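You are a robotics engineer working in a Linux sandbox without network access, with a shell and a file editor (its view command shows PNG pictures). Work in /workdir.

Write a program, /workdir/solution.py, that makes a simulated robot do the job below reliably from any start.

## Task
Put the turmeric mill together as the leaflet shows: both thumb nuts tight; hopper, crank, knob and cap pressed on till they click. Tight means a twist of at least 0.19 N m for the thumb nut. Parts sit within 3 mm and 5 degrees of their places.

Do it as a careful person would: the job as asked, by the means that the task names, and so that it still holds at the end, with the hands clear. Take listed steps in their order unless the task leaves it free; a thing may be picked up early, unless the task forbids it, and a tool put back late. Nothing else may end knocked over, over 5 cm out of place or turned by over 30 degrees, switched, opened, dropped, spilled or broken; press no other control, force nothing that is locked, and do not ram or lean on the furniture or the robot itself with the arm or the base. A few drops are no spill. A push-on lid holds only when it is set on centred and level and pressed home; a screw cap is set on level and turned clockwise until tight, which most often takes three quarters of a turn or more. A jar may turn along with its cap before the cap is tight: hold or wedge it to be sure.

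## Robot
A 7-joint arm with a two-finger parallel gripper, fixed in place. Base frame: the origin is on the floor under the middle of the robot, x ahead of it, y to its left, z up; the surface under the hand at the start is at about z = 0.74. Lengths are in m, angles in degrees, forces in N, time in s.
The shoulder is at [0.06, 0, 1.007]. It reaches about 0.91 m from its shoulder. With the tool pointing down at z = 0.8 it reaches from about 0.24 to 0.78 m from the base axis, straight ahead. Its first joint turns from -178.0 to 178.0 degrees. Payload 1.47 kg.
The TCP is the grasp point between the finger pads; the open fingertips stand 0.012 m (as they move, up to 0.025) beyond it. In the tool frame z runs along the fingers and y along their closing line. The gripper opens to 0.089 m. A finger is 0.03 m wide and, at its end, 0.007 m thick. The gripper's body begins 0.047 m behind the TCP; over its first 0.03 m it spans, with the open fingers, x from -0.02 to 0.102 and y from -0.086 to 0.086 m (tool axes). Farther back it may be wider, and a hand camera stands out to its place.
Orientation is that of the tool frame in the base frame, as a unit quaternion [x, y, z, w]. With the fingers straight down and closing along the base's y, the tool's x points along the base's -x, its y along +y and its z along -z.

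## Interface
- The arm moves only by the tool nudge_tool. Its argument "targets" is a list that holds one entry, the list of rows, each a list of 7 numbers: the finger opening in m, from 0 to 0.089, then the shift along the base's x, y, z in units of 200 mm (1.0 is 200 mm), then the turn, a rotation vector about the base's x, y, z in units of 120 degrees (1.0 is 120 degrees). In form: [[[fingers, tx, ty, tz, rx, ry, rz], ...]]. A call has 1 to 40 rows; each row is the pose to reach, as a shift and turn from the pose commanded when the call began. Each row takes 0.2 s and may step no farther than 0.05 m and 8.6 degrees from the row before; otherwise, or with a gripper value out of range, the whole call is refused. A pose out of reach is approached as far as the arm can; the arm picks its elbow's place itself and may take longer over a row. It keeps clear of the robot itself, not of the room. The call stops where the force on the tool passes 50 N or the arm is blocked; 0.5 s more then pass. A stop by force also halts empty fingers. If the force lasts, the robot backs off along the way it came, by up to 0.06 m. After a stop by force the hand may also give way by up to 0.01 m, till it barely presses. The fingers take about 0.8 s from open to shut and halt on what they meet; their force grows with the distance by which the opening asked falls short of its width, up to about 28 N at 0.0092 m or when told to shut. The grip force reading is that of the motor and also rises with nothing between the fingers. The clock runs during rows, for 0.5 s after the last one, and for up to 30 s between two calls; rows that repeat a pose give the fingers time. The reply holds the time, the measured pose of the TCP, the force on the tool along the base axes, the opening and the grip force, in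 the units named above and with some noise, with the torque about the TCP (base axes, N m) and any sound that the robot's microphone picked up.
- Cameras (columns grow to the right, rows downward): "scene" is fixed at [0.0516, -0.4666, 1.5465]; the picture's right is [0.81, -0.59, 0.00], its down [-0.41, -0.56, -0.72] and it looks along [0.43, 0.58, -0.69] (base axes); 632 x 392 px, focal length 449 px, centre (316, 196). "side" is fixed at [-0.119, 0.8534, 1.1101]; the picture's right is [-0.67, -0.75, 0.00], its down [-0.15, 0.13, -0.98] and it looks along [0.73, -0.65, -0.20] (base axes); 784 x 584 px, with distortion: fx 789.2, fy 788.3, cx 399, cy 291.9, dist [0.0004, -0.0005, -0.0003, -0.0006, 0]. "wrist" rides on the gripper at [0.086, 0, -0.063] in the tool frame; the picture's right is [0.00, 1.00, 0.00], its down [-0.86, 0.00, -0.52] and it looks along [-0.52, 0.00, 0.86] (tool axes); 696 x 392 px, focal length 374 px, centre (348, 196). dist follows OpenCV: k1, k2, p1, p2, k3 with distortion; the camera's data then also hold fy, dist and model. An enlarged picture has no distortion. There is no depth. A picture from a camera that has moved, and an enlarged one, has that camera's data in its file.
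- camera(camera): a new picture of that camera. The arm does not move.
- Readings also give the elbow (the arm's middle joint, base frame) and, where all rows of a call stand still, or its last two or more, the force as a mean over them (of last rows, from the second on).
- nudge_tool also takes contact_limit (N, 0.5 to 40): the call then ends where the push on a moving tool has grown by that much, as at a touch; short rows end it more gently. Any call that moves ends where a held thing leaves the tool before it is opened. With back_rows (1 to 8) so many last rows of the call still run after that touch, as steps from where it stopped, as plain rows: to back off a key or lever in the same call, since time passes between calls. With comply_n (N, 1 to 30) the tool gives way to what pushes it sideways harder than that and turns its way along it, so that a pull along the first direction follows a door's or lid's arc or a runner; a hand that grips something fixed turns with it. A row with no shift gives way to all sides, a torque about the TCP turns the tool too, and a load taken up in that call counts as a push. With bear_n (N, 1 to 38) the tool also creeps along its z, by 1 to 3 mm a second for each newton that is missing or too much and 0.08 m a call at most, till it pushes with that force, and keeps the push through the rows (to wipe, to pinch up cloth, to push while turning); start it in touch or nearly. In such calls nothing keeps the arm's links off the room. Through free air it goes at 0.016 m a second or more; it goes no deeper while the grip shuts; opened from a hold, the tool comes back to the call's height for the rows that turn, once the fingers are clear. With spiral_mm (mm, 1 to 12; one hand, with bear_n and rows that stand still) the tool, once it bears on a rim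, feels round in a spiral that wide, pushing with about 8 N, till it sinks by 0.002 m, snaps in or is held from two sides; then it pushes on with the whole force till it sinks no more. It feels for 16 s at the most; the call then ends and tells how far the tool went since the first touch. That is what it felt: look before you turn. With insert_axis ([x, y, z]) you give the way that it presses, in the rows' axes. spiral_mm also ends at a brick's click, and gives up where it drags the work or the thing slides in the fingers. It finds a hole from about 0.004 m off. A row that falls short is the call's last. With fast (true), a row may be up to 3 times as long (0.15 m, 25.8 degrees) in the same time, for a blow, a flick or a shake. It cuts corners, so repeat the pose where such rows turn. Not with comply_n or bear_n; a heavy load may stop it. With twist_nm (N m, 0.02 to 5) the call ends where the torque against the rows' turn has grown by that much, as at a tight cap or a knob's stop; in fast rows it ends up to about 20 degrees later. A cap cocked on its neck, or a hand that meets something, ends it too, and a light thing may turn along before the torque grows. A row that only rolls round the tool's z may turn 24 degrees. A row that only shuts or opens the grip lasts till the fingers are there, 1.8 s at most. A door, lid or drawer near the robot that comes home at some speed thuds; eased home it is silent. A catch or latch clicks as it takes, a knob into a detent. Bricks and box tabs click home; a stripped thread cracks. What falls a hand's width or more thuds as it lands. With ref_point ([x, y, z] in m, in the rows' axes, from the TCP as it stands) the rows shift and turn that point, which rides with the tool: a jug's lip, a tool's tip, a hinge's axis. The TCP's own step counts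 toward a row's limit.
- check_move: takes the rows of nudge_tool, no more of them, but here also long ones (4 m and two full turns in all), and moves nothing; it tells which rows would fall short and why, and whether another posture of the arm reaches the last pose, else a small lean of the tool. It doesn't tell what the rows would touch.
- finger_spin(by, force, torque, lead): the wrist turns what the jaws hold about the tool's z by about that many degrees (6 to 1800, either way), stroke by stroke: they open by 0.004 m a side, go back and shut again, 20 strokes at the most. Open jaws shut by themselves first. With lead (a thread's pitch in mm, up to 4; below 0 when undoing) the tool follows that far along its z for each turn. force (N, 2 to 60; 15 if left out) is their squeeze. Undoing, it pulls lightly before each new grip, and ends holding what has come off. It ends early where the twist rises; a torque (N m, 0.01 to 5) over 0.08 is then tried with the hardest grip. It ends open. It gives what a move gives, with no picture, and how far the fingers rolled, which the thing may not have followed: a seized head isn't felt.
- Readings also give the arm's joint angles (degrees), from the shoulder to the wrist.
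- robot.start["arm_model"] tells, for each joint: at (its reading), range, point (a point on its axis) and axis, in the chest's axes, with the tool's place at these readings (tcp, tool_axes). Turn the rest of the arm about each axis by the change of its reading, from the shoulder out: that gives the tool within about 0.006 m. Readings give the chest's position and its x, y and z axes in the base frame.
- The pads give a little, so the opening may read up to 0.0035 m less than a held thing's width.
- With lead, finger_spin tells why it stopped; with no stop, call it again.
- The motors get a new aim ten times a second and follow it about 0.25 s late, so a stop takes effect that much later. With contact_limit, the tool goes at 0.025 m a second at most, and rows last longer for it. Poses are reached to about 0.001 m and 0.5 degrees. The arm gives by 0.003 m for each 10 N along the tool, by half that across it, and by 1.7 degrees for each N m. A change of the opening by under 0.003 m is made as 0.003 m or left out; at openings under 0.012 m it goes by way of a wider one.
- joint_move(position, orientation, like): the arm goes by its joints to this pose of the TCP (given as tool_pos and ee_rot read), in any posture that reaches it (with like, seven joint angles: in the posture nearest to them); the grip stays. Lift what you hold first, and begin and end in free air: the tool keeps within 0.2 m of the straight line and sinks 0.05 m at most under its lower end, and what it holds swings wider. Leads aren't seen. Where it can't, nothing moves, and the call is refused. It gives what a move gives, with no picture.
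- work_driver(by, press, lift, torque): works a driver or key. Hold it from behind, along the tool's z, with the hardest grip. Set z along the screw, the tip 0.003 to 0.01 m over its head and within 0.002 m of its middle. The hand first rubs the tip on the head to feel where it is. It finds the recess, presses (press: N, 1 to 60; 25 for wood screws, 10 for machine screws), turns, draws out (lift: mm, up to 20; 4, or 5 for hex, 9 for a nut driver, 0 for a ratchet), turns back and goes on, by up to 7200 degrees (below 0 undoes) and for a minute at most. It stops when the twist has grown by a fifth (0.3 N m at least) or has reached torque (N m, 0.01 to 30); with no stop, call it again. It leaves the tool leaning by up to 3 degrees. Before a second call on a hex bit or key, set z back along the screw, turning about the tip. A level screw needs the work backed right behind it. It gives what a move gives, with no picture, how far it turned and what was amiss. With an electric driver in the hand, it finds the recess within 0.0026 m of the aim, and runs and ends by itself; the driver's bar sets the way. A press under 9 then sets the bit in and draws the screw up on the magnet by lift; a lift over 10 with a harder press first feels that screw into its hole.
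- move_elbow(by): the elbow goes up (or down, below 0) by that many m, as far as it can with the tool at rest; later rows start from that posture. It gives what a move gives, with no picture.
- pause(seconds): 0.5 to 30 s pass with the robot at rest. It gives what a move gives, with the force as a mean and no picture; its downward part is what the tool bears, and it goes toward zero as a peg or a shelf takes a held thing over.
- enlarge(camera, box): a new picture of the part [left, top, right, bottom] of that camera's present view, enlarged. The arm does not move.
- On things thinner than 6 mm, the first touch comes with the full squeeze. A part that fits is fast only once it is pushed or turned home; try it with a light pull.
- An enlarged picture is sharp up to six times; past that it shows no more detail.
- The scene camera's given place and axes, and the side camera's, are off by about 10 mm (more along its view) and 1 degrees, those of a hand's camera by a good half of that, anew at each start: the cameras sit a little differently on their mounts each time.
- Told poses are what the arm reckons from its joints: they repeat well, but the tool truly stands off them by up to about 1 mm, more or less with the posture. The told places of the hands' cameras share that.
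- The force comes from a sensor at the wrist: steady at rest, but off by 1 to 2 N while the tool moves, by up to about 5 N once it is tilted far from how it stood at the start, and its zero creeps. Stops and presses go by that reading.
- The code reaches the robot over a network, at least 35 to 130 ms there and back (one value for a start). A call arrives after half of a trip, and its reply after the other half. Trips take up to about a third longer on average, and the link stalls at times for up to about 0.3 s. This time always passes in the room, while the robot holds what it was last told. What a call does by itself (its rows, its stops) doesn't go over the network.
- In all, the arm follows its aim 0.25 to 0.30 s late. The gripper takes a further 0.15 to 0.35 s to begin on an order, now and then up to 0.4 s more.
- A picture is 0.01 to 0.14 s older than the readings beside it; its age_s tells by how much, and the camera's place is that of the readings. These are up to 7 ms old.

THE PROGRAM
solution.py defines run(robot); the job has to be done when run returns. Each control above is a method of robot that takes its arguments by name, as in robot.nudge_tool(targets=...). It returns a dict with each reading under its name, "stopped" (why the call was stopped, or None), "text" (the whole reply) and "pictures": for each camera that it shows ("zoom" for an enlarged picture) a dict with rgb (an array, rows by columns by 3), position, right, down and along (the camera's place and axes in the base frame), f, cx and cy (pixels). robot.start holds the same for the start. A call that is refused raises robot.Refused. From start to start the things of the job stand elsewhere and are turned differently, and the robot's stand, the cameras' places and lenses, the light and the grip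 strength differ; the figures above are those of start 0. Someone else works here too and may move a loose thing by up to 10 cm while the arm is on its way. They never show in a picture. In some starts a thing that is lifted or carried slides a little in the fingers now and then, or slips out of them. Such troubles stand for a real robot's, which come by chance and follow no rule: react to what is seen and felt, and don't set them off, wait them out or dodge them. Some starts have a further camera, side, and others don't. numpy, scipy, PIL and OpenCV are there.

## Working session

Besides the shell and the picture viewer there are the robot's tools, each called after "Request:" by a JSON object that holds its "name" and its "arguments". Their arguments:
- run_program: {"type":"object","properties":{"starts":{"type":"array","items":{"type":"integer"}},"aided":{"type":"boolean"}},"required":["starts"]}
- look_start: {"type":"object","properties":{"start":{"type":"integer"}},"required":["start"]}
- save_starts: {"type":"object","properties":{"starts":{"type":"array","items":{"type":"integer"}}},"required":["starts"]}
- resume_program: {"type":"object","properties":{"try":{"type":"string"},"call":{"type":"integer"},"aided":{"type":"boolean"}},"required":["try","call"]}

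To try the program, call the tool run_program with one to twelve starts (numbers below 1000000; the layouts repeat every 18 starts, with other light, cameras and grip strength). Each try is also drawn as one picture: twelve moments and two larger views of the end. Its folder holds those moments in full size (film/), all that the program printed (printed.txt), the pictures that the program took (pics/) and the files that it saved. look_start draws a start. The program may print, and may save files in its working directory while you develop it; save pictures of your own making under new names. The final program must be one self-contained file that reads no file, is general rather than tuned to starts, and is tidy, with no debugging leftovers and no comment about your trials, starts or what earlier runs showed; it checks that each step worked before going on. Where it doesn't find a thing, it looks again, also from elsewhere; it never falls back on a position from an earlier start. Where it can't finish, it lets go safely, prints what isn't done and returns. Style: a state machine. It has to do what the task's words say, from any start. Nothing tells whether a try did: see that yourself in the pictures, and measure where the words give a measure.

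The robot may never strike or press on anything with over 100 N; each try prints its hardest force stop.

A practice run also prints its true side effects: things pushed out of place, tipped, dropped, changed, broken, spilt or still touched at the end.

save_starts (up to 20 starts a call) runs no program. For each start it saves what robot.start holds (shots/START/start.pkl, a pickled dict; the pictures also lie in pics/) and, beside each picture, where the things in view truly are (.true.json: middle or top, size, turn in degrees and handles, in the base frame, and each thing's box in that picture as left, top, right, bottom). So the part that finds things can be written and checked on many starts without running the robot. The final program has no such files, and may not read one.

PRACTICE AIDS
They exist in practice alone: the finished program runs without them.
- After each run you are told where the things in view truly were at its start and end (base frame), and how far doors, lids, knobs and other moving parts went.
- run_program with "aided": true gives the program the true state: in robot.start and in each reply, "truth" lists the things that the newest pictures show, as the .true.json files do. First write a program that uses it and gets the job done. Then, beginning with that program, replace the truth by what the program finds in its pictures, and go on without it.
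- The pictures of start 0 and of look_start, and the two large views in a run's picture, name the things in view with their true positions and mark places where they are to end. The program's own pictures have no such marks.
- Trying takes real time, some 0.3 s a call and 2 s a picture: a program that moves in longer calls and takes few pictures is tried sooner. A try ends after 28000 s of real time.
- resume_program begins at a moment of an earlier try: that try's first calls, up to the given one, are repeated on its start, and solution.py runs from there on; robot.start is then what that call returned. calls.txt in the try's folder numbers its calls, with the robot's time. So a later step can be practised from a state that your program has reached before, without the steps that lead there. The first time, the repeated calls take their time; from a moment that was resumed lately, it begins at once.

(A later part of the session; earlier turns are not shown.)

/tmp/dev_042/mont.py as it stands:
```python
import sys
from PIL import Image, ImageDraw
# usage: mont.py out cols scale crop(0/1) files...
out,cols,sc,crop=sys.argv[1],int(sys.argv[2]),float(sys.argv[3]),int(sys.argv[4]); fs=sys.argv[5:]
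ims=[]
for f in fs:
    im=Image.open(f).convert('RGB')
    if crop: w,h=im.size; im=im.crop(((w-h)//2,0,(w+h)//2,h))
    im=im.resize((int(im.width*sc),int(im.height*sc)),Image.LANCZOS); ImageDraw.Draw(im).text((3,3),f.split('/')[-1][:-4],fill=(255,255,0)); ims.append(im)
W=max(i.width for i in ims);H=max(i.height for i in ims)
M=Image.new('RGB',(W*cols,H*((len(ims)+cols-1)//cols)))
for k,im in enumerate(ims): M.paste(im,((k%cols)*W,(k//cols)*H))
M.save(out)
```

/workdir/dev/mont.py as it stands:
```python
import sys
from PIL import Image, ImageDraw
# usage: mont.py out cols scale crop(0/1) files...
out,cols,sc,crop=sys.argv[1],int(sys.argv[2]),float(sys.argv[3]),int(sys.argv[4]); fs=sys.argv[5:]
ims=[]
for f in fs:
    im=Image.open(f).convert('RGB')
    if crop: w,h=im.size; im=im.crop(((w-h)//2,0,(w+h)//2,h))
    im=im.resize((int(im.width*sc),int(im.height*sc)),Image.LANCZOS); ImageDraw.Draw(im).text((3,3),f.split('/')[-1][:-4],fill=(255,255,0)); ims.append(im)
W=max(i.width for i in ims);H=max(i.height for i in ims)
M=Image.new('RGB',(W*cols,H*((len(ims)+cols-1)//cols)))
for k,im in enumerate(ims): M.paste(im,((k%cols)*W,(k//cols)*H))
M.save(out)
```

```bash
cd /workdir && wc -l dev/p*.py && cat dev/p5*.py
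```

```text
   107 dev/p0_head.py
   176 dev/p1_shapes.py
   234 dev/p2_parts.py
   320 dev/p3_vision.py
   187 dev/p4_arm.py
   316 dev/p5_plan.py
   421 dev/p6_bench.py
   104 dev/p7_hand.py
   575 dev/p8_job.py
  2440 total

# ---------------------------------------------------------------- planning moves and grips

ALL_LEANS = range(-40, 60, 5)


def hand_boxes(opening):
    """The hand as boxes in the tool's frame, for its half with positive y: low corner, high corner."""
    tip, gap = tip_length(opening) / MM, opening / 2 / MM
    return MM * np.array([[-15, gap, tip - 8, 15, gap + 7, tip],
                          [-15, gap, tip - 38, 15, gap + 13, tip - 8],
                          [-15, 14, -50, 15, gap + 42, tip - 38],
                          [-20, -50, -77, 20, 50, tip - 72],
                          [-38, -55, -150, 38, 55, -72],
                          [-56, -30, -130, 0, 30, -78],
                          [20, -16, -120, 102, 16, -47]])


def finger_shape(opening):
    x0, y0, _, x1, y1, _ = hand_boxes(opening)[1] / MM
    tip = tip_length(opening) / MM
    return Shape(box(x0, x1, y0 - 0.5, y1, -50, tip), box(x0, x1, -y1, 0.5 - y0, -50, tip))


def lowest(boxes, tool):
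    """The height of each box's lowest corner."""
    middle, half = (boxes[:, :3] + boxes[:, 3:]) / 2, (boxes[:, 3:] - boxes[:, :3]) / 2
    up = tool.R[2]
    return tool.p[2] + middle @ [up[0], -abs(up[1]), up[2]] - half @ np.abs(up)


def box_gap(boxes, Q):
    """The least distance between boxes and points, up to 0.05 m; negative for a point inside."""
    outside = np.maximum(boxes[:, None, :3] - Q, Q - boxes[:, None, 3:])
    return (np.linalg.norm(np.maximum(outside, 0), axis=2) + np.minimum(outside.max(2), 0)).min(initial=0.05)


def room(boxes, tool, points):
    """The least distance between the hand and the points."""
    Q = tool.inner(points)
    Q = Q[(np.abs(Q) < [0.16, 0.14, 0.2]).all(1)]
    Q[:, 1] = np.abs(Q[:, 1])
    return box_gap(boxes, Q)


def clearance(tool, boxes, points, load):
    """How near the hand and its load (a shape and its pose in the hand, or None) come to the points or the table."""
    gap = min(room(boxes, tool, points), lowest(boxes, tool).min() - TABLE_Z)
    if load:
        shape, pose = load[0], tool @ load[1]
        gap = min(gap, box_gap(np.r_[shape.low, shape.high][None], pose.inner(points)),
                  pose.outer(shape.hull)[:, 2].min() - TABLE_Z)
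    return gap


class Setback(Exception):
    """A step that did not go as planned."""


def grip_pose(point, width, dip, R, offset):
    """The tool's pose with the point between the pads and the fingertips' lowest corner dip below it.

    The more the hand leans, the nearer to that corner the point has to lie.
    """
    slope = R[2, 0]
    least = 15 * MM - (dip + 0.5 * MM * R[2, 2]) / max(abs(slope), 0.01)
    aside = np.clip(15 * slope + offset, -10, 10) * MM
    if least > 0:
        aside = math.copysign(max(aside * np.sign(slope), least), slope)
    depth = (dip + aside * slope - 15 * MM * abs(slope)) / -R[2, 2]
    return Pose(point + R @ [aside, 0, depth - tip_length(width)], R)


def spanning(part, yaw):
    """The hold across a part's middle for a hand with this yaw."""
    return Hold(tuple(part.shape.middle / MM), np.ptp(part.points @ level(yaw + 90)) / MM, 6)


def closings(part, holds):
    """The holds on a part as it rests, each with the hand's yaws at which the jaws close about level on it.

    Given no holds, the jaws take a lying part roughly, from any side.
    """
    if part.rolled:
        return [(part.kind.bar_holds[int(part.tilt > 135)], (part.pose.yaw, part.pose.yaw + 180))]
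    if abs(part.pose.axis[2]) > 0.9:
        return [(hold, part.pose.yaw + np.arange(hold.spin, hold.spin + 360, hold.step)) for hold in holds]
    if not holds:
        return [(spanning(part, yaw), (yaw, yaw + 180)) for yaw in range(0, 180, 15) if spanning(part, yaw).width < 45]
    along = heading(part.pose.axis)
    spin = heading(part.pose.R.T @ level(along + 90)) - 90
    across = [(hold, (along, along + 180)) for hold in holds if abs(wrap(spin - hold.spin, hold.step)) < 16]
    ends = spanning(part, along + 90)
    by_ends = ends.width < 70 and part.kind.period < 180 and abs(part.pose.axis[2]) < 0.3
    return across + [(ends, (along - 90, along + 90))] * int(by_ends)


def squared(pose, point, jaws):
    """The pose into which jaws that shut along this line turn a part which tilts toward one of them."""
    slant = 90 - angle_between(pose.axis, jaws)
    return pose.turned(slant * unit(np.cross(jaws, pose.axis)), point) if abs(slant) < 45 else pose


@dataclass
class Grip:
    """One way to take a part, in its frame: the tool as it comes down, the tool once the jaws are shut, and the point."""
    approach: Pose
    tool: Pose
    point: np.ndarray
    width: float
    opening: float
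    lean: float
    cost: float

    def on(self, part):
        """The tool's pose at a part that rests."""
        return part.pose @ self.approach

    def leans_for(self, tilt, short=0):
        """The hand's leans at which the part's axis has this tilt (None: the one it had when it was taken).

        They may lie beyond the hand's range by short.
        """
        axis = tool_attitude(0, self.lean) @ self.tool.R[2]
        if tilt is None:
            return [self.lean]
        now = math.degrees(math.atan2(axis[0], axis[2]))
        leans = {round(self.lean + wrap(side * tilt - now), 1) for side in (-1, 1)}
        return [lean for lean in leans if -50 - short < lean < 60 + short and abs(axis[1]) < 0.3]


class Planner:
    """Finds postures, grips and ways that keep the arm clear of given points."""

    LINK_RADIUS = 0.055

    def __init__(self, arm):
        self.arm, self.kinematics = arm, arm.kinematics
        self.failed = []

    def link_room(self, joints, points):
        links = self.kinematics.links(joints)
        gap = cdist(links, points[::3]).min(initial=1.0)
        return min(gap, links[:, 2].min() - TABLE_Z) - self.LINK_RADIUS

    def posture(self, tool, boxes, points, margin):
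        """Joint angles for a pose in which all stays clear, or None."""
        if lowest(boxes[2:], tool).min() < TABLE_Z + 6 * MM or room(boxes, tool, points) < margin:
            return None
        joints = self.kinematics.solve(tool)
        return joints if joints is not None and self.link_room(joints, points) > 0.01 else None

    def ascent(self, tool, height):
        """Poses from this one up to a height, drawn in toward the shoulder as far as reach asks; or None."""
        inward = unit((self.kinematics.shoulder - tool.p) * [1, 1, 0])
        poses, drawn = [tool], 0.0
        for rise in np.linspace(0, height - tool.p[2], 1 + max(0, math.ceil((height - tool.p[2]) / 0.03)))[1:]:
            while self.kinematics.solve(tool.shifted(rise * UP + drawn * inward)) is None:
                drawn += 0.01
                if drawn > rise / 2:
                    return None
            poses.append(tool.shifted(rise * UP + drawn * inward))
        return poses

    def strain(self, tool, opening, points, rise):
        """How awkward it is to come down to a pose from rise above it; None where the arm cannot."""
        boxes = hand_boxes(opening)
        joints = self.posture(tool, boxes, points, 2 * MM)
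        above = None if joints is None else self.kinematics.solve(tool.shifted(rise * UP))
        if above is None or abs(above[6] - joints[6]) > 90:
            return None
        gap = min(room(boxes, tool.shifted(height * UP), points) for height in np.arange(0, rise, 0.015))
        if gap < 2 * MM:
            return None
        return abs(joints[6]) / 150 + (max(joints[3] - 140, 0) + max(20 - joints[5], 0)) / 20 + 12 * MM / min(gap, 0.03)

    def grips(self, part, holds, leans, points, offsets=(0,)):
        """The ways in which the hand can take a part, the easiest first. An offset (mm) takes it by the pads' edge."""
        found = []
        for hold, yaws in closings(part, holds):
            point, width, askew = np.array(hold.point) * MM, hold.width * MM, math.radians(abs(hold.askew))
            if askew and cdist([part.middle], points).min() < part.shape.size / 2 + 5 * MM:
                continue
            span = width / math.cos(askew) + 0.03 * math.tan(askew)
            dip = min(hold.dip * MM, part.pose.outer(point)[2] - part.points[:, 2].min() - 1.5 * MM)
            for yaw, lean, offset in itertools.product(yaws, leans, offsets):
                spot = part.pose.outer(point)
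                tool = grip_pose(spot, width, dip, tool_attitude(yaw, lean), offset)
                if room(hand_boxes(width)[3:], tool, part.points) < 3 * MM:
                    continue
                approach, held = tool.turned(hold.askew * UP, spot), squared(part.pose, spot, tool.R[:, 1])
                cost = abs(lean) / 10 + held.gap(part.pose)[1] / 5 + 3 * (hold is not part.kind.holds[0])
                cost += 5 * sum(approach.near(bad, 0.008, 25) for bad in self.failed)
                for spare, narrow in ((16 * MM, 0), (8 * MM, 1)):
                    grip = Grip(part.pose.inverse() @ approach, held.inverse() @ tool, point, width,
                                min(span + spare, WIDE_OPEN), lean, cost + narrow)
                    strain = self.strain(approach, grip.opening, points, hover_height(part, tool))
                    if strain is not None:
                        grip.cost += strain
                        found.append(grip)
                        if strain < 2.5:
                            break
        return sorted(found, key=lambda grip: grip.cost)

    def set_fingers(self, opening, points):
        """Opens or shuts the empty hand, once it has risen far enough for the fingers to meet nothing."""
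        arm, before = self.arm, self.arm.opening
        sweep = np.vstack([hand_boxes(width)[:3] for width in np.linspace(before, opening, 8)])
        rise = next((z for z in np.arange(0, 0.1, 0.01) if room(sweep, arm.aim.shifted(z * UP), points) > 0.01), 0.1)
        if rise:
            arm.shift(rise * UP)
        arm.set_opening(opening)
        if arm.width > opening + 4.5 * MM:
            arm.set_opening(before)
            raise Setback("the fingers met something as they shut")

    def swing_room(self, start, end, boxes, points, load):
        count = 2 + int(np.abs((end - start) * [1, 1, 1, 1, 0.5, 0.5, 0.25]).max() / 1.5)
        least = 1.0
        for joints in np.linspace(start, end, count):
            tool = self.kinematics.forward(np.radians(joints))[0]
            least = min(least, clearance(tool, boxes, points, load), self.link_room(joints, points))
        return least

    def travel(self, goal, boxes, points, load=None):
        """Takes the tool to a pose: up as far as needed, across by the joints, and down."""
        arm = self.arm
        ways = []
        for height in min(arm.aim.p[2], goal.p[2]) + np.arange(0, 0.34, 0.03):
            up, down = self.ascent(arm.aim, height), self.ascent(goal, height)
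            if up and down:
                start, end = self.kinematics.solve(up[-1]) if up[1:] else arm.joints, self.kinematics.solve(down[-1])
                if end is not None:
                    gaps = [clearance(pose, boxes, points, load) for leg in (up, down) for pose in leg
                            if np.linalg.norm((pose.p - leg[0].p)[:2]) > 0]
                    gap = min([self.swing_room(start, end, boxes, points, load), *gaps])
                    ways.append((gap, len(ways), up, down, end))
                    if ways[-1][0] > 0.03:
                        break
        if not ways or max(ways)[0] < 0.008:
            raise Setback("no clear way for the arm")
        _, _, up, down, end = max(ways)
        stopped = (up[1:] and arm.send(up[1:])) or arm.swing(down[-1], end) or arm.send([*down[::-1], goal])
        if stopped:
            raise Setback(f"the arm was stopped on its way ({stopped})")

    @staticmethod
    def routes(start, goal, points):
        """Corners of ways between two places: up, across by way of a bend, up or down, and across again.

        Those come first that stay low and over bare table, where a fall does the least harm.
        """
        routes = []
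        for z in start[2] + np.array([0, 0.03, 0.07, 0.12]):
            around = [goal + reach * level(angle) for reach in (0.11, 0.15) for angle in range(0, 360, 30)]
            for stage in around if goal[2] > z + 0.03 else [goal]:
                for aside in (0, 0.06, -0.06, 0.14, -0.14, 0.24, -0.24):
                    bend = (start + stage) / 2 + aside * level(heading(stage - start) + 90)
                    routes.append([start, *([x, y, z] for x, y, _ in (start, bend, stage)), stage, goal])
        routes = np.array(routes)
        legs = np.diff(routes, axis=1)
        marks = routes[:, :-1, None] + legs[:, :, None] * np.linspace(0.05, 0.95, 8)[:, None]
        crowded = ramp(cKDTree(points[::3, :2]).query(marks[..., :2])[0], 0.06, 0.02)
        harm = ((marks[..., 2] - TABLE_Z) * (1 + 3 * crowded)).mean(2) * np.linalg.norm(legs, axis=2)
        return routes[np.argsort(harm.sum(1))]

    def rows_along(self, corners, start, goal):
        """Poses along a route. The hand turns on the way across, in the sense that its last joint allows."""
        yaws = [tilt_and_yaw(pose.R)[1] for pose in (start, goal)]
        middles = [heading(pose.p - self.kinematics.shoulder) - 180 for pose in (start, goal)]
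        first, last = (middle + wrap(yaw - middle) for yaw, middle in zip(yaws, middles))
        tilt = turn_vector(turn([0, 0, first - last]) @ goal.R @ start.R.T)
        lengths = np.linalg.norm(np.diff(corners, axis=0), axis=1)
        shares = [0, 0, (lengths[1] + MM) / (lengths[1] + lengths[2] + 2 * MM), 1, 1, 1]
        rows = []
        for k, length in enumerate(lengths):
            angle = (shares[k + 1] - shares[k]) * (abs(last - first) + np.linalg.norm(tilt))
            count = math.ceil(max(length / 0.025, angle / 8))
            for gone in [*np.linspace(0, 1, count + 1)[1:], 1] if count else []:
                share = shares[k] + gone * (shares[k + 1] - shares[k])
                rows.append(Pose(corners[k] + gone * (corners[k + 1] - corners[k]),
                                 turn([0, 0, share * (last - first)]) @ turn(share * tilt) @ start.R))
        return rows

    def passable(self, rows, boxes, points, load):
        """Whether the arm can follow the rows with everything clear. It may start and end in a narrow place."""
        ends = [(pose.p, clearance(pose, boxes, points, load) - MM) for pose in (self.arm.aim, rows[-1])]
        for pose in rows:
            margin = min(0.012, *(gap + max(np.linalg.norm(pose.p - p) - 0.07, 0) / 4 for p, gap in ends))
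            if clearance(pose, boxes, points, load) < margin:
                return False
        before = self.arm.joints
        for pose in rows:
            joints = self.kinematics.solve(pose)
            if joints is None or abs(joints[6] - before[6]) > 90 or self.link_room(joints, points) < 0.01:
                return False
            before = joints
        return True

    def convey(self, goal, boxes, points, load):
        """Takes the tool and its load to a pose by the safest route that is open, else high over everything."""
        arm = self.arm
        for corners in self.routes(arm.aim.p, goal.p, points)[:400]:
            rows = self.rows_along(corners, arm.aim, goal)
            if self.passable(rows, boxes, points, load):
                stopped = arm.send(rows)
                if stopped:
                    raise Setback(f"the arm was stopped on its way ({stopped})")
                break
        if not arm.aim.near(goal, MM, 1):
            self.travel(goal, boxes, points, load)


def hover_height(part, tool):
    """How far above its grip the hand stops to look at a part."""
    return part.points[:, 2].max() + 0.03 - lowest(hand_boxes(0.04), tool).min()
```

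```bash
cd /workdir && cat dev/p8_job.py
```

```text
# ---------------------------------------------------------------- the job

@dataclass
class Move:
    """A part, how to take it and where to bring it: to its seat, or to a spot on the table, where it comes to rest."""
    part: Thing
    grip: Grip
    goal: Pose
    rest: Pose = None
    origin: Pose = None
    felt_in: bool = False

    @property
    def to_seat(self):
        return self.rest is None


class Assembly:
    """The state machine. Each state is a method that returns the next one; a setback leads to recover."""

    MOST_SETBACKS = 8
    MOST_APPROACHES = 24
    TIGHT = 0.3
    HARDEST_PRESS = 42

    def __init__(self, robot):
        self.robot = robot
        self.arm = Arm(robot)
        self.planner = Planner(self.arm)
        self.bench = Bench(self.arm, self.planner)
        self.hand = Hand(self.arm, self.planner, self.bench)
        self.todo = list(JOBS)
        self.move = None
        self.missed = None
        self.trouble = None
        self.tight = False
        self.setbacks = self.approaches = 0

    def run(self):
        state = self.survey
        while state:
            try:
                state = state()
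            except (Setback, self.robot.Refused) as trouble:
                self.trouble = str(trouble)
                self.setbacks += 1
                state = self.recover if self.setbacks <= self.MOST_SETBACKS else self.give_up

    @property
    def job(self):
        return self.todo[0]

    @property
    def clicked(self):
        return "snap" in self.arm.sounds or "click" in self.arm.sounds

    def at_height(self, pose, z):
        """The pose moved straight up or down, till its foot is z mm over the table."""
        return pose.shifted(UP * (self.bench.table_z + z * MM - pose.p[2]))

    def height(self, pose):
        return (pose.p[2] - self.bench.table_z) / MM

    # ------------------------------------------------------------ finding a part

    def survey(self):
        self.bench.survey()
        return self.choose

    def choose(self):
        """Settles what to pick up next."""
        if not self.todo:
            return self.inspect
        self.move = None
        if self.approaches > self.MOST_APPROACHES:
            self.trouble = f"the {self.job.kind.name} could not be brought to its place"
            return self.give_up
        parts = self.bench.loose(self.job.kind)
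        if not parts:
            return self.search
        if parts[0].kind in self.bench.fallen and not parts[0].studied and not self.bench.in_holder(parts[0]):
            return self.study
        if self.job.kind is KNOB and parts[0].tilt < 20 and not self.bench.follow_crank(self.bench.fitted(CRANK)):
            raise Setback("the crank is not to be made out")
        blockers = self.in_lane() if self.job.kind is SCOOP else []
        if blockers:
            self.move = self.move_aside(blockers[0])
        else:
            self.move = self.first_move(parts[0], [parts[0]]) or self.make_room(parts[0])
        if self.move is None:
            self.doubt(parts[0])
            raise Setback(f"there is no way to take the {self.job.kind.name}")
        return self.approach

    def study(self):
        """Makes sure of a part that may have fallen, before the hand comes near it."""
        part = self.bench.loose(self.job.kind)[0]
        self.approaches += 1
        if self.bench.study(part) > 0.18:
            return self.choose
        self.doubt(part)
        return self.search

    def doubt(self, part):
        """Strikes a part off the stock, to be looked for afresh."""
        if part in self.bench.things:
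            self.bench.things.remove(part)
        self.bench.mistaken.append(part)
        self.missed = part.kind, part.middle

    def search(self):
        """Looks for a missing part: where it was last, then all over the table, from two sets of places."""
        bench = self.bench
        kind, point = self.missed or (self.job.kind, None)
        self.missed = None
        seen = []
        for views in bench.searches(point):
            bench.take_stock(views)
            if sum(thing.score > 0.32 for thing in bench.loose(kind)) >= bench.wanted[kind]:
                return self.choose
            bench.fallen.add(kind)
            seen += views
        if not bench.trace(kind, seen):
            bench.take_stock(seen, picky=False)
        if not bench.loose(self.job.kind):
            self.setbacks += 3
            raise Setback(f"the {self.job.kind.name} is nowhere to be seen")
        return self.choose

    # ------------------------------------------------------------ planning a move

    def in_lane(self):
        """The parts that lie where the scoop is slid in."""
        lane = Shape(box(-34, 34, -165, 0, 7, 80))
        return [thing for thing in self.bench.things if thing.loose and thing.kind.holds and thing.kind is not SCOOP
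                and lane.contains(self.bench.mill.pose.inner(thing.points), 0).any()]

    def move_to_seat(self, part, but):
        """A move that takes a part straight to its seat, or None. The things in but are no obstacles."""
        job, points = self.job, self.bench.points(*but)
        for grip in self.planner.grips(part, job.kind.holds[:1], job.leans if part.tilt < 20 else ALL_LEANS, points):
            moves = []
            for yaw, lean in itertools.product(job.yaws, grip.leans_for(0)):
                spin = Pose(R=tool_attitude(yaw, lean) @ grip.tool.R.T).yaw
                if job.kind.period and abs(wrap(spin, job.kind.period)) > 3 or job.kind is THUMB_NUT and abs(lean) > 2:
                    continue
                seat = self.bench.seat(job) @ upright(np.zeros(3), spin - wrap(spin, job.kind.period or 1))
                tool = self.at_height(seat, job.release) @ grip.tool
                joints = self.planner.posture(tool, hand_boxes(grip.width + 8 * MM), points, -1 * MM)
                above = self.arm.kinematics.solve(self.at_height(seat, job.entry + job.kind.sag + 30) @ grip.tool)
                if joints is not None and above is not None:
                    moves.append((abs(joints[6]) + 100 * len(moves) * (yaw == 270), len(moves), Move(part, grip, seat)))
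            if moves:
                return min(moves)[2]
        return None

    def set_downs(self, part, tilt, but):
        """Yields moves that put a part on a free spot of the table with this tilt (None: as it is).

        A squat part may be let go somewhat short of that tilt, and then settles by itself.
        """
        points = self.bench.points(*but)
        spots = self.bench.free_spots(part, points)
        leans = ALL_LEANS if part.tilt > 20 else range(0, 51, 10)
        grips = (self.planner.grips(part, part.kind.holds, leans, points)
                 or self.planner.grips(part, part.kind.holds, (0, 15, 30), points, (-9, 9))
                 or self.planner.grips(part, (), leans[::2], points))
        for short, grip in itertools.product((0,) if tilt is None or part.kind is KNOB else (0, 15), grips):
            taken = tilt_and_yaw(grip.on(part).R)[1]
            yaws = sorted(range(-300, -59, 30), key=lambda yaw: abs(wrap(yaw - taken)))
            for lean, spot, yaw in itertools.product(grip.leans_for(tilt, short), spots, yaws):
                goal, rest = (resting(part.shape, tool_attitude(yaw, angle) @ grip.tool.R.T, spot)
                              for angle in (lean - math.copysign(short, lean), lean))
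                strain = self.planner.strain(goal @ grip.tool, grip.opening, points, 0.06)
                if strain is not None and strain < 2.5:
                    yield Move(part, grip, goal, rest)

    def roll_backs(self, part, but):
        """Yields moves that roll a bar toward its foot: the hand lets it go tipped sideways, and it settles from there."""
        points = self.bench.points(*but)
        grips = self.planner.grips(part, (), range(-30, 46, 15), points)
        for grip, spot, yaw, roll in itertools.product(grips, self.bench.free_spots(part, points),
                                                       (-180, -135, -225, -90, -270), (40, -40)):
            R, further = (turn(angle * level(yaw)) @ tool_attitude(yaw, grip.lean) @ grip.tool.R.T
                          for angle in (roll, 2 * roll))
            goal, opening = resting(part.shape, R, spot), grip.width + 8 * MM
            goal = goal.shifted(max(spot[2] - lowest(hand_boxes(opening), goal @ grip.tool).min(), 0) * UP)
            strain = self.planner.strain(goal @ grip.tool, opening, points, 0.06)
            if R[2, 2] > part.pose.axis[2] + 0.2 and strain is not None and strain < 2.5:
                yield Move(part, grip, goal, resting(part.shape, further, spot))

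    def move_aside(self, part):
        return next(self.set_downs(part, None, [part]), None)

    def move_nearer(self, part, stops, but):
        """The first move of a way to the seat with so many stops on the table, or None."""
        if stops == 0:
            return self.move_to_seat(part, but)
        lower = [tilt for tilt in {0, *part.kind.tilts} if quarter_turns(part.kind, tilt) == part.quarter_turns - 1]
        found = []
        for tilt in lower + [None] * (part.quarter_turns < stops):
            for move in itertools.islice(self.set_downs(part, tilt, but), 12):
                then = self.move_nearer(part.at(move.rest), stops - 1, but)
                if then:
                    found.append((then.grip.cost - abs(then.grip.lean) / 10, len(found), move))
                    if found[-1][0] < 1.2 or len(found) > 5 or stops > 1:
                        break
            if found:
                return min(found)[2]
        return None

    def first_move(self, part, but):
        """The first move of the way to the seat with the fewest stops, or None. A leaning part is put down first."""
        if part.rolled:
            moves = self.roll_backs(part, but)
        elif part.leaning:
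            tilts = [90] if part.kind is SPINDLE else sorted(part.kind.tilts, key=lambda tilt: abs(tilt - part.tilt))
            moves = (move for tilt in (*tilts, None) for move in self.set_downs(part, tilt, but))
        else:
            moves = (self.move_nearer(part, part.quarter_turns + more, but) for more in range(3))
        return next(filter(None, moves), None)

    def make_room(self, part):
        """A move that takes away a neighbour which is in the way, or None."""
        near = [thing for thing in self.bench.things if thing.loose and thing.kind.holds and thing is not part]
        near.sort(key=lambda thing: cdist(thing.points[::5], part.points[::5]).min())
        for count, thing in enumerate(near[:3], 1):
            if self.first_move(part, [part, *near[:count]]):
                return self.move_aside(thing)
        return None

    # ------------------------------------------------------------ moving a part

    def approach(self):
        """Goes over the part and looks whether all is as planned. One picture tells too little of a leaning part."""
        arm, bench, part, grip = self.arm, self.bench, self.move.part, self.move.grip
        self.approaches += 1
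        expected, planned = part.pose, grip.on(part)
        rise = hover_height(part, planned)
        self.planner.set_fingers(grip.opening, bench.points())
        self.planner.travel(planned.shifted(rise * UP), hand_boxes(arm.opening), bench.points())
        if part.leaning:
            return self.pick
        bench.take_stock([arm.look()])
        found = bench.nearest(part)
        support = bench.examine(found) if found else 0
        if support < 0.4:
            self.doubt(found or part)
            return self.search
        if support < found.kind.plain and not found.studied:
            bench.fallen.add(found.kind)
            return self.choose
        part = self.move.part = found
        part.pose = part.like(expected)
        if not part.pose.near(expected, 0.015, 12):
            return self.choose
        if self.planner.strain(grip.on(part), grip.opening, bench.points(part), rise - 0.015) is None:
            self.planner.failed.append(planned)
            return self.choose
        return self.pick

    def pick(self):
        part = self.move.part
        self.move.origin = part.pose
        self.hand.take(part, self.move.grip)
        self.arm.sounds = ""
        if not self.move.to_seat:
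            return self.set_down
        return self.slide_in if part.kind is SCOOP else self.lower_in

    def set_down(self):
        """Puts the part in the hand on the table, or the spindle back into its holder."""
        hand, goal, part = self.hand, self.move.goal, self.hand.part
        hand.carry(goal.shifted((15 + 1.5 * part.kind.sag) * MM * UP))
        hand.regard()
        hand.move(goal.shifted(-1.5 * MM * UP), step=0.005, contact_limit=2)
        hand.let_go(0.02 + np.ptp(part.at(goal).points[:, 2]))
        part.pose, part.studied = self.move.rest, False
        return self.choose

    def vantage(self, higher):
        """Where the part waits over its seat: the nearest place from which it leaves its peg in view."""
        hand, job, mill = self.hand, self.job, self.bench.mill.pose
        top = self.at_height(self.move.goal, job.entry + 5).p
        for rise, aside in ((14, 0), (22, 0), (28, 0), (28, 24)):
            pose = self.at_height(self.move.goal, job.entry + job.kind.sag + rise + higher)
            pose = pose.shifted(aside * MM * mill.R[:, 1])
            eye = (hand.grasp.inverse() @ self.arm.hand_camera).p
            if not job.peg or not hand.part.shape.hides(pose.inner([top]), eye)[0]:
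                break
        return pose

    def regard(self, suspicious=False):
        """A part that is not made out in the fingers is taken afresh, if there are tries to spare."""
        if not self.hand.regard(suspicious) and self.setbacks < self.MOST_SETBACKS / 2:
            raise Setback(f"the {self.job.kind.name} hangs askew in the fingers")

    def sight(self):
        """Measures what the part in the hand goes onto. Returns the part's pose for each height on its way in.

        The way leads over the peg where that is seen, and then draws the peg into line.
        """
        bench, job = self.bench, self.job
        view = self.arm.look()
        load = (self.hand.part.shape, self.hand.pose)
        mill, support = fit([view], MILL.shape, bench.mill.pose, (1, 1, 0.5, 0, 0, 0.2), (2, 1.2, 0.7),
                            [*bench.screens([view], bench.mill), load])
        mill = mill if support > 0.4 else bench.mill.pose
        seat = mill @ bench.mill.pose.inverse() @ self.move.goal
        sway = bench.sway(job.peg, self.at_height(seat, job.entry).p, load) if job.peg else np.zeros(3)
        return lambda z: seat.shifted((z - job.seat[2]) * MM * UP + ramp(job.entry - z, 24, 8) * sway)

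    def lower_in(self):
        """Lowers the part into its place. Where it catches, the hand looks again, and then feels round as well."""
        hand, job = self.hand, self.job
        for attempt in range(4):
            if attempt:
                hand.move(self.at_height(hand.pose, job.entry + 10), step=0.01)
            hand.carry(self.vantage(3 * attempt))
            self.regard(suspicious=attempt > 1)
            way = self.sight()
            hand.move(way(job.entry + job.kind.sag + 3))
            if self.sink(way, feel=attempt > 0):
                return self.tighten if job.kind is THUMB_NUT else self.release
        raise Setback(f"the {job.kind.name} does not go in")

    def sink(self, way, feel):
        """Pushes the part lightly down its way. Tells whether it got as deep as it should."""
        hand, release = self.hand, self.job.release
        for push in range(2 + feel):
            if push == 2:
                self.arm.stand(3, bear_n=9, spiral_mm=2.5, insert_axis=[0, 0, -1])
                hand.check()
            now = self.height(hand.pose)
            aside = (hand.pose.p - way(now).p) * [1, 1, 0] * (push == 2)
            hand.follow([way(z).shifted(aside) for z in (*np.arange(now - 4, release, -4), release)], contact_limit=6)
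            if self.height(hand.pose) < release + 2.5:
                return True
        if self.height(hand.pose) < release + 12:
            hand.regard(suspicious=True)
        return self.height(hand.pose) < release + 2.5

    def slide_in(self):
        """Slides the scoop between its rails, up to the stop; it feels to both sides for the gap."""
        hand, job = self.hand, self.job
        ahead, right = self.bench.mill.pose.R[:, 1], self.bench.mill.pose.R[:, 0]
        hand.carry(self.move.goal.shifted(-0.076 * ahead + 0.012 * UP))
        self.regard()
        seat = self.sight()(job.seat[2] + 2)
        for aside in np.r_[0:2:0.4, 0:-3:-0.4, 2:3:0.4] * MM:
            hand.move(seat.shifted(-0.075 * ahead + aside * right), step=0.005)
            hand.move(seat.shifted(-0.06 * ahead + aside * right), step=0.003, contact_limit=3)
            if np.dot(seat.p - hand.pose.p, ahead) < 0.065:
                hand.move(seat.shifted(0.012 * ahead + aside * right), step=0.005, contact_limit=6)
                break
        if np.dot(seat.p - hand.pose.p, ahead) > 4 * MM:
            raise Setback("the scoop does not slide in")
        self.arm.shift(-0.5 * MM * ahead - 2.5 * MM * UP, step=0.002, contact_limit=3)
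        return self.release

    def tighten(self):
        """Turns the nut down its thread till it is tight on the bridge."""
        for _ in range(6):
            stopped = self.arm.call("finger_spin", by=1800, force=15, torque=self.TIGHT, lead=1)
            self.arm.opening = self.arm.width
            if stopped:
                break
        self.tight = "twist" in (stopped or "")
        return self.release

    def release(self):
        hand, job, part = self.hand, self.job, self.hand.part
        tips = lowest(hand_boxes(self.arm.width), self.arm.pose).min()
        hand.let_go(max(self.bench.table_z + (job.entry + 12) * MM - tips, 0.03))
        part.pose, part.loose = self.move.goal, False
        self.move.felt_in = "thud" not in self.arm.sounds
        return self.check

    # ------------------------------------------------------------ checking and pressing

    def check(self):
        """Looks whether the part sits in its place."""
        job, part, seat = self.job, self.move.part, self.move.goal
        part.pose = seat
        short = 72 if job.kind is SCOOP else (job.release + 4 if self.move.felt_in else job.entry) - job.seat[2]
        pose = self.bench.measure(part, short)
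        if pose is None:
            self.bench.things.remove(part)
            part.loose, self.missed = True, (part.kind, part.middle)
            raise Setback(f"the {job.kind.name} is not on the mill")
        part.pose = pose
        if job.press and self.clicked:
            return self.tick_off
        if self.seated(part.pose) and (self.tight or job.kind is not THUMB_NUT):
            return self.press if job.press else self.tick_off
        self.setbacks += 1
        self.trouble = f"the {job.kind.name} does not sit right"
        return self.take_again if self.setbacks <= self.MOST_SETBACKS else self.give_up

    def seated(self, pose):
        """Whether a pose is the seat's. A part that is still to be pressed home stands a little higher."""
        offset = self.move.goal.inner(pose.p) / MM
        aside = 2 if self.job.kind is SCOOP else 8 if self.job.kind is KNOB else 3
        return math.hypot(*offset[:2]) < aside and offset[2] < (5 if self.job.press else 2.5)

    def take_again(self):
        """Takes hold of the part where it sits on the mill."""
        arm, job, part, grip = self.arm, self.job, self.move.part, self.move.grip
        tool = grip.on(part)
        rise = hover_height(part, tool) if job.kind is SCOOP else (job.entry + 30 - self.height(part.pose)) * MM
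        self.planner.set_fingers(grip.width + 8 * MM, self.bench.points())
        self.planner.travel(tool.shifted(rise * UP), hand_boxes(arm.opening), self.bench.points())
        self.hand.grasp_at(part, grip)
        self.move.felt_in = False
        if job.kind is THUMB_NUT:
            return self.tighten
        self.withdraw()
        return self.slide_in if part.kind is SCOOP else self.lower_in

    def withdraw(self):
        """Draws the part in the hand out of the mill, the way it went in."""
        hand, job, seat = self.hand, self.job, self.move.goal
        offset = self.bench.mill.pose.R.T @ (hand.pose.p - seat.p)
        if job.kind is SCOOP:
            if offset[1] > -0.07 and abs(offset[0]) < 0.01 and offset[2] < 0.02:
                hand.move(hand.pose.shifted(MM * UP - (0.076 + offset[1]) * seat.R[:, 1]), step=0.01)
        elif np.linalg.norm(offset[:2]) < 0.02 and self.height(hand.pose) < job.entry + 10:
            hand.move(self.at_height(hand.pose, job.entry + 14), step=0.005, contact_limit=15)

    def press(self):
        """Presses the part home with the fingertips, ever harder till it clicks."""
        arm, part, press, mill = self.arm, self.move.part, self.job.press, self.bench.mill.pose
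        top = part.pose.p + press.top * MM * UP - press.front * MM * mill.R[:, 1]
        if press.lean:
            # Leaning fingers push the near rim toward the axis as well, so that the part does not tip.
            R, way = tool_attitude(mill.yaw - 90, press.lean), -UP
        else:
            # A loaded arm gives outward as well as upward, which this slant makes up for.
            yaw = min((mill.yaw, mill.yaw + 180), key=lambda yaw: abs(wrap(yaw - tilt_and_yaw(arm.aim.R)[1])))
            R, way = tool_attitude(yaw), 0.37 * unit((arm.kinematics.shoulder - top) * [1, 1, 0]) - UP
        self.planner.set_fingers(press.opening * MM, self.bench.points())
        tool = Pose(top - tip_length(arm.opening) * R[:, 2], R)
        self.planner.travel(tool.shifted(0.025 * UP), hand_boxes(arm.opening), self.bench.points())
        arm.line(tool.shifted(-MM * UP), step=0.004, contact_limit=3)
        touch = arm.aim
        for depth in range(6, 43, 3):
            stopped = arm.line(touch.shifted(depth * MM * way), step=0.002)
            self.move.felt_in = depth < 9 or arm.force[2] > 3
            if stopped or self.clicked or np.linalg.norm(arm.force) > self.HARDEST_PRESS or not self.move.felt_in:
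                break
        arm.line(touch, step=0.006, rest=0)
        arm.line(tool.shifted(0.03 * UP))
        if not self.clicked:
            raise Setback(f"the {part.kind.name} did not click")
        return self.check

    def tick_off(self):
        self.move.part.pose = self.move.goal
        self.bench.wanted[self.todo.pop(0).kind] -= 1
        self.setbacks = self.approaches = 0
        self.tight, self.planner.failed = False, []
        return self.choose

    def inspect(self):
        """A last look at the two parts that are still free to move: the crank with its knob, and the scoop."""
        bench, self.move = self.bench, None
        knob, scoop = bench.fitted(KNOB), bench.fitted(SCOOP)
        seen = bench.follow_crank(knob)
        astray = math.dist(bench.mill.pose.inner(knob.pose.p)[:2] / MM, (PIN_X, 0))
        if seen and astray > (2.4 if self.approaches else 1.6) and self.approaches < 3:
            self.approaches += 1
            return self.turn_crank
        scoop.pose = seat = bench.seat(next(job for job in JOBS if job.kind is SCOOP))
        scoop.pose = bench.measure(scoop, 40) or seat
        short = math.inf if scoop.pose is seat else scoop.pose.gap(seat)[0] / MM
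        if 2 < short < math.inf and self.approaches < 5:
            self.approaches += 1
            return self.push_scoop
        amiss = [name for name, good in (("crank", seen and astray < 3), ("scoop", short < 2.5)) if not good]
        print(f"Not seen in its place at the end: {', '.join(amiss)}." if amiss else "The mill is put together.")
        return self.stand_clear

    def stand_clear(self):
        """Draws the hand up and away from the mill."""
        point = self.bench.mill.pose.outer([0, -0.1, 0])
        with contextlib.suppress(Setback, self.robot.Refused):
            self.bench.stand_off(point, 0.48, [(-180, 15), (-180, 25)])
        return None

    def guide(self, part, leans, shifts):
        """Takes a fitted part and moves it through these shifts, or till it meets a stop."""
        arm, bench = self.arm, self.bench
        for grip in self.planner.grips(part, part.kind.holds[:1], leans, bench.points(part))[:1]:
            self.planner.set_fingers(grip.opening, bench.points())
            self.planner.travel(grip.on(part).shifted(0.04 * UP), hand_boxes(grip.opening), bench.points())
            self.hand.grasp_at(part, grip)
            start = arm.aim
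            arm.send([start.shifted(shift) for shift in (*shifts, shifts[-1])], contact_limit=8)
            self.hand.let_go(0.04)
            part.loose = False

    def turn_crank(self):
        """Brings the crank into line by its knob, and pushes the spindle upright within its play."""
        mill, knob, crank = self.bench.mill.pose, self.bench.fitted(KNOB), self.bench.fitted(CRANK)
        angle = -heading(mill.inner(knob.pose.p))
        arc = [knob.pose.turned(gone * UP, mill.p).p for gone in np.linspace(0, angle, 3 + int(abs(angle) / 3))]
        arc += list(np.linspace(arc[-1], mill.outer([(PIN_X - 1) * MM, 0, mill.inner(knob.pose.p)[2]]), 3))
        self.guide(knob, (0,), arc - arc[0])
        knob.pose, crank.pose = upright(arc[-1]), upright(crank.pose.p, mill.yaw)
        return self.inspect

    def push_scoop(self):
        """Pushes the scoop back to its stop."""
        mill, scoop = self.bench.mill.pose, self.bench.fitted(SCOOP)
        reach = 5 * MM - mill.inner(scoop.pose.p)[1]
        self.guide(scoop, ALL_LEANS, np.arange(0, reach + 4 * MM, 4 * MM)[:, None] * mill.R[:, 1])
        return self.inspect

    # ------------------------------------------------------------ when something goes wrong

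    def recover(self):
        """Finds the state from which the job goes on."""
        arm, hand, bench, move = self.arm, self.hand, self.bench, self.move
        if not bench.surveyed:
            return self.survey
        if move:
            bench.fallen.add(move.part.kind)
            move.part.studied = False
        if hand.holds:
            return self.put_back
        lost, hand.part = hand.part, None
        if lost:
            last = arm.pose @ hand.grasp
            arm.set_opening(move.grip.width + 8 * MM)
            if move.to_seat and np.linalg.norm((last.p - move.goal.p)[:2]) < (0.06 if lost.kind is SCOOP else 0.01):
                lost.pose, lost.loose = move.goal, False
                bench.things.append(lost)
            else:
                self.missed = lost.kind, last.p
        arm.shift(0.03 * UP)
        if move and not move.part.loose:
            return self.check
        return self.search if self.missed else self.choose

    def put_back(self):
        """Returns the part in the hand to where it was taken from. A spindle that hangs askew is laid on bare table."""
        move, bench, hand = self.move, self.bench, self.hand
        if move.to_seat:
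            self.withdraw()
        goal = rest = move.origin
        if bench.in_holder(move.part.at(goal)) and not hand.regard():
            for spot in bench.free_spots(move.part, bench.points())[:1]:
                yaw = heading(spot - self.arm.kinematics.shoulder) - 180
                goal, rest = (resting(SPINDLE.shape, tool_attitude(yaw, lean) @ hand.grasp.R, spot) for lean in (50, 90))
        self.move = Move(move.part, move.grip, goal, rest, move.origin)
        return self.set_down

    def give_up(self):
        """Puts down what the hand holds, draws it clear and tells what is left."""
        try:
            if self.hand.holds:
                self.put_back()
                self.set_down()
            self.arm.shift(0.05 * UP)
        except (Setback, self.robot.Refused) as trouble:
            print(f"The hand could not be cleared: {trouble}.")
        left = [job.kind.name for job in self.todo] or ["the last look"]
        print(f"Stopped: {self.trouble}. Not done: {', '.join(left)}.")
        return None


def run(robot):
    Assembly(robot).run()
```

```bash
cd /workdir && P=runs/047_start78/pics && python3 dev/mont.py /tmp/m78.png 3 0.7 0 $P/222_wrist.png $P/223_zoom.png $P/235_wrist.png $P/239_zoom.png $P/244_zoom.png $P/249_wrist.png $P/254_zoom.png $P/258_zoom.png $P/264_wrist.png
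```

```text
(no output)
```

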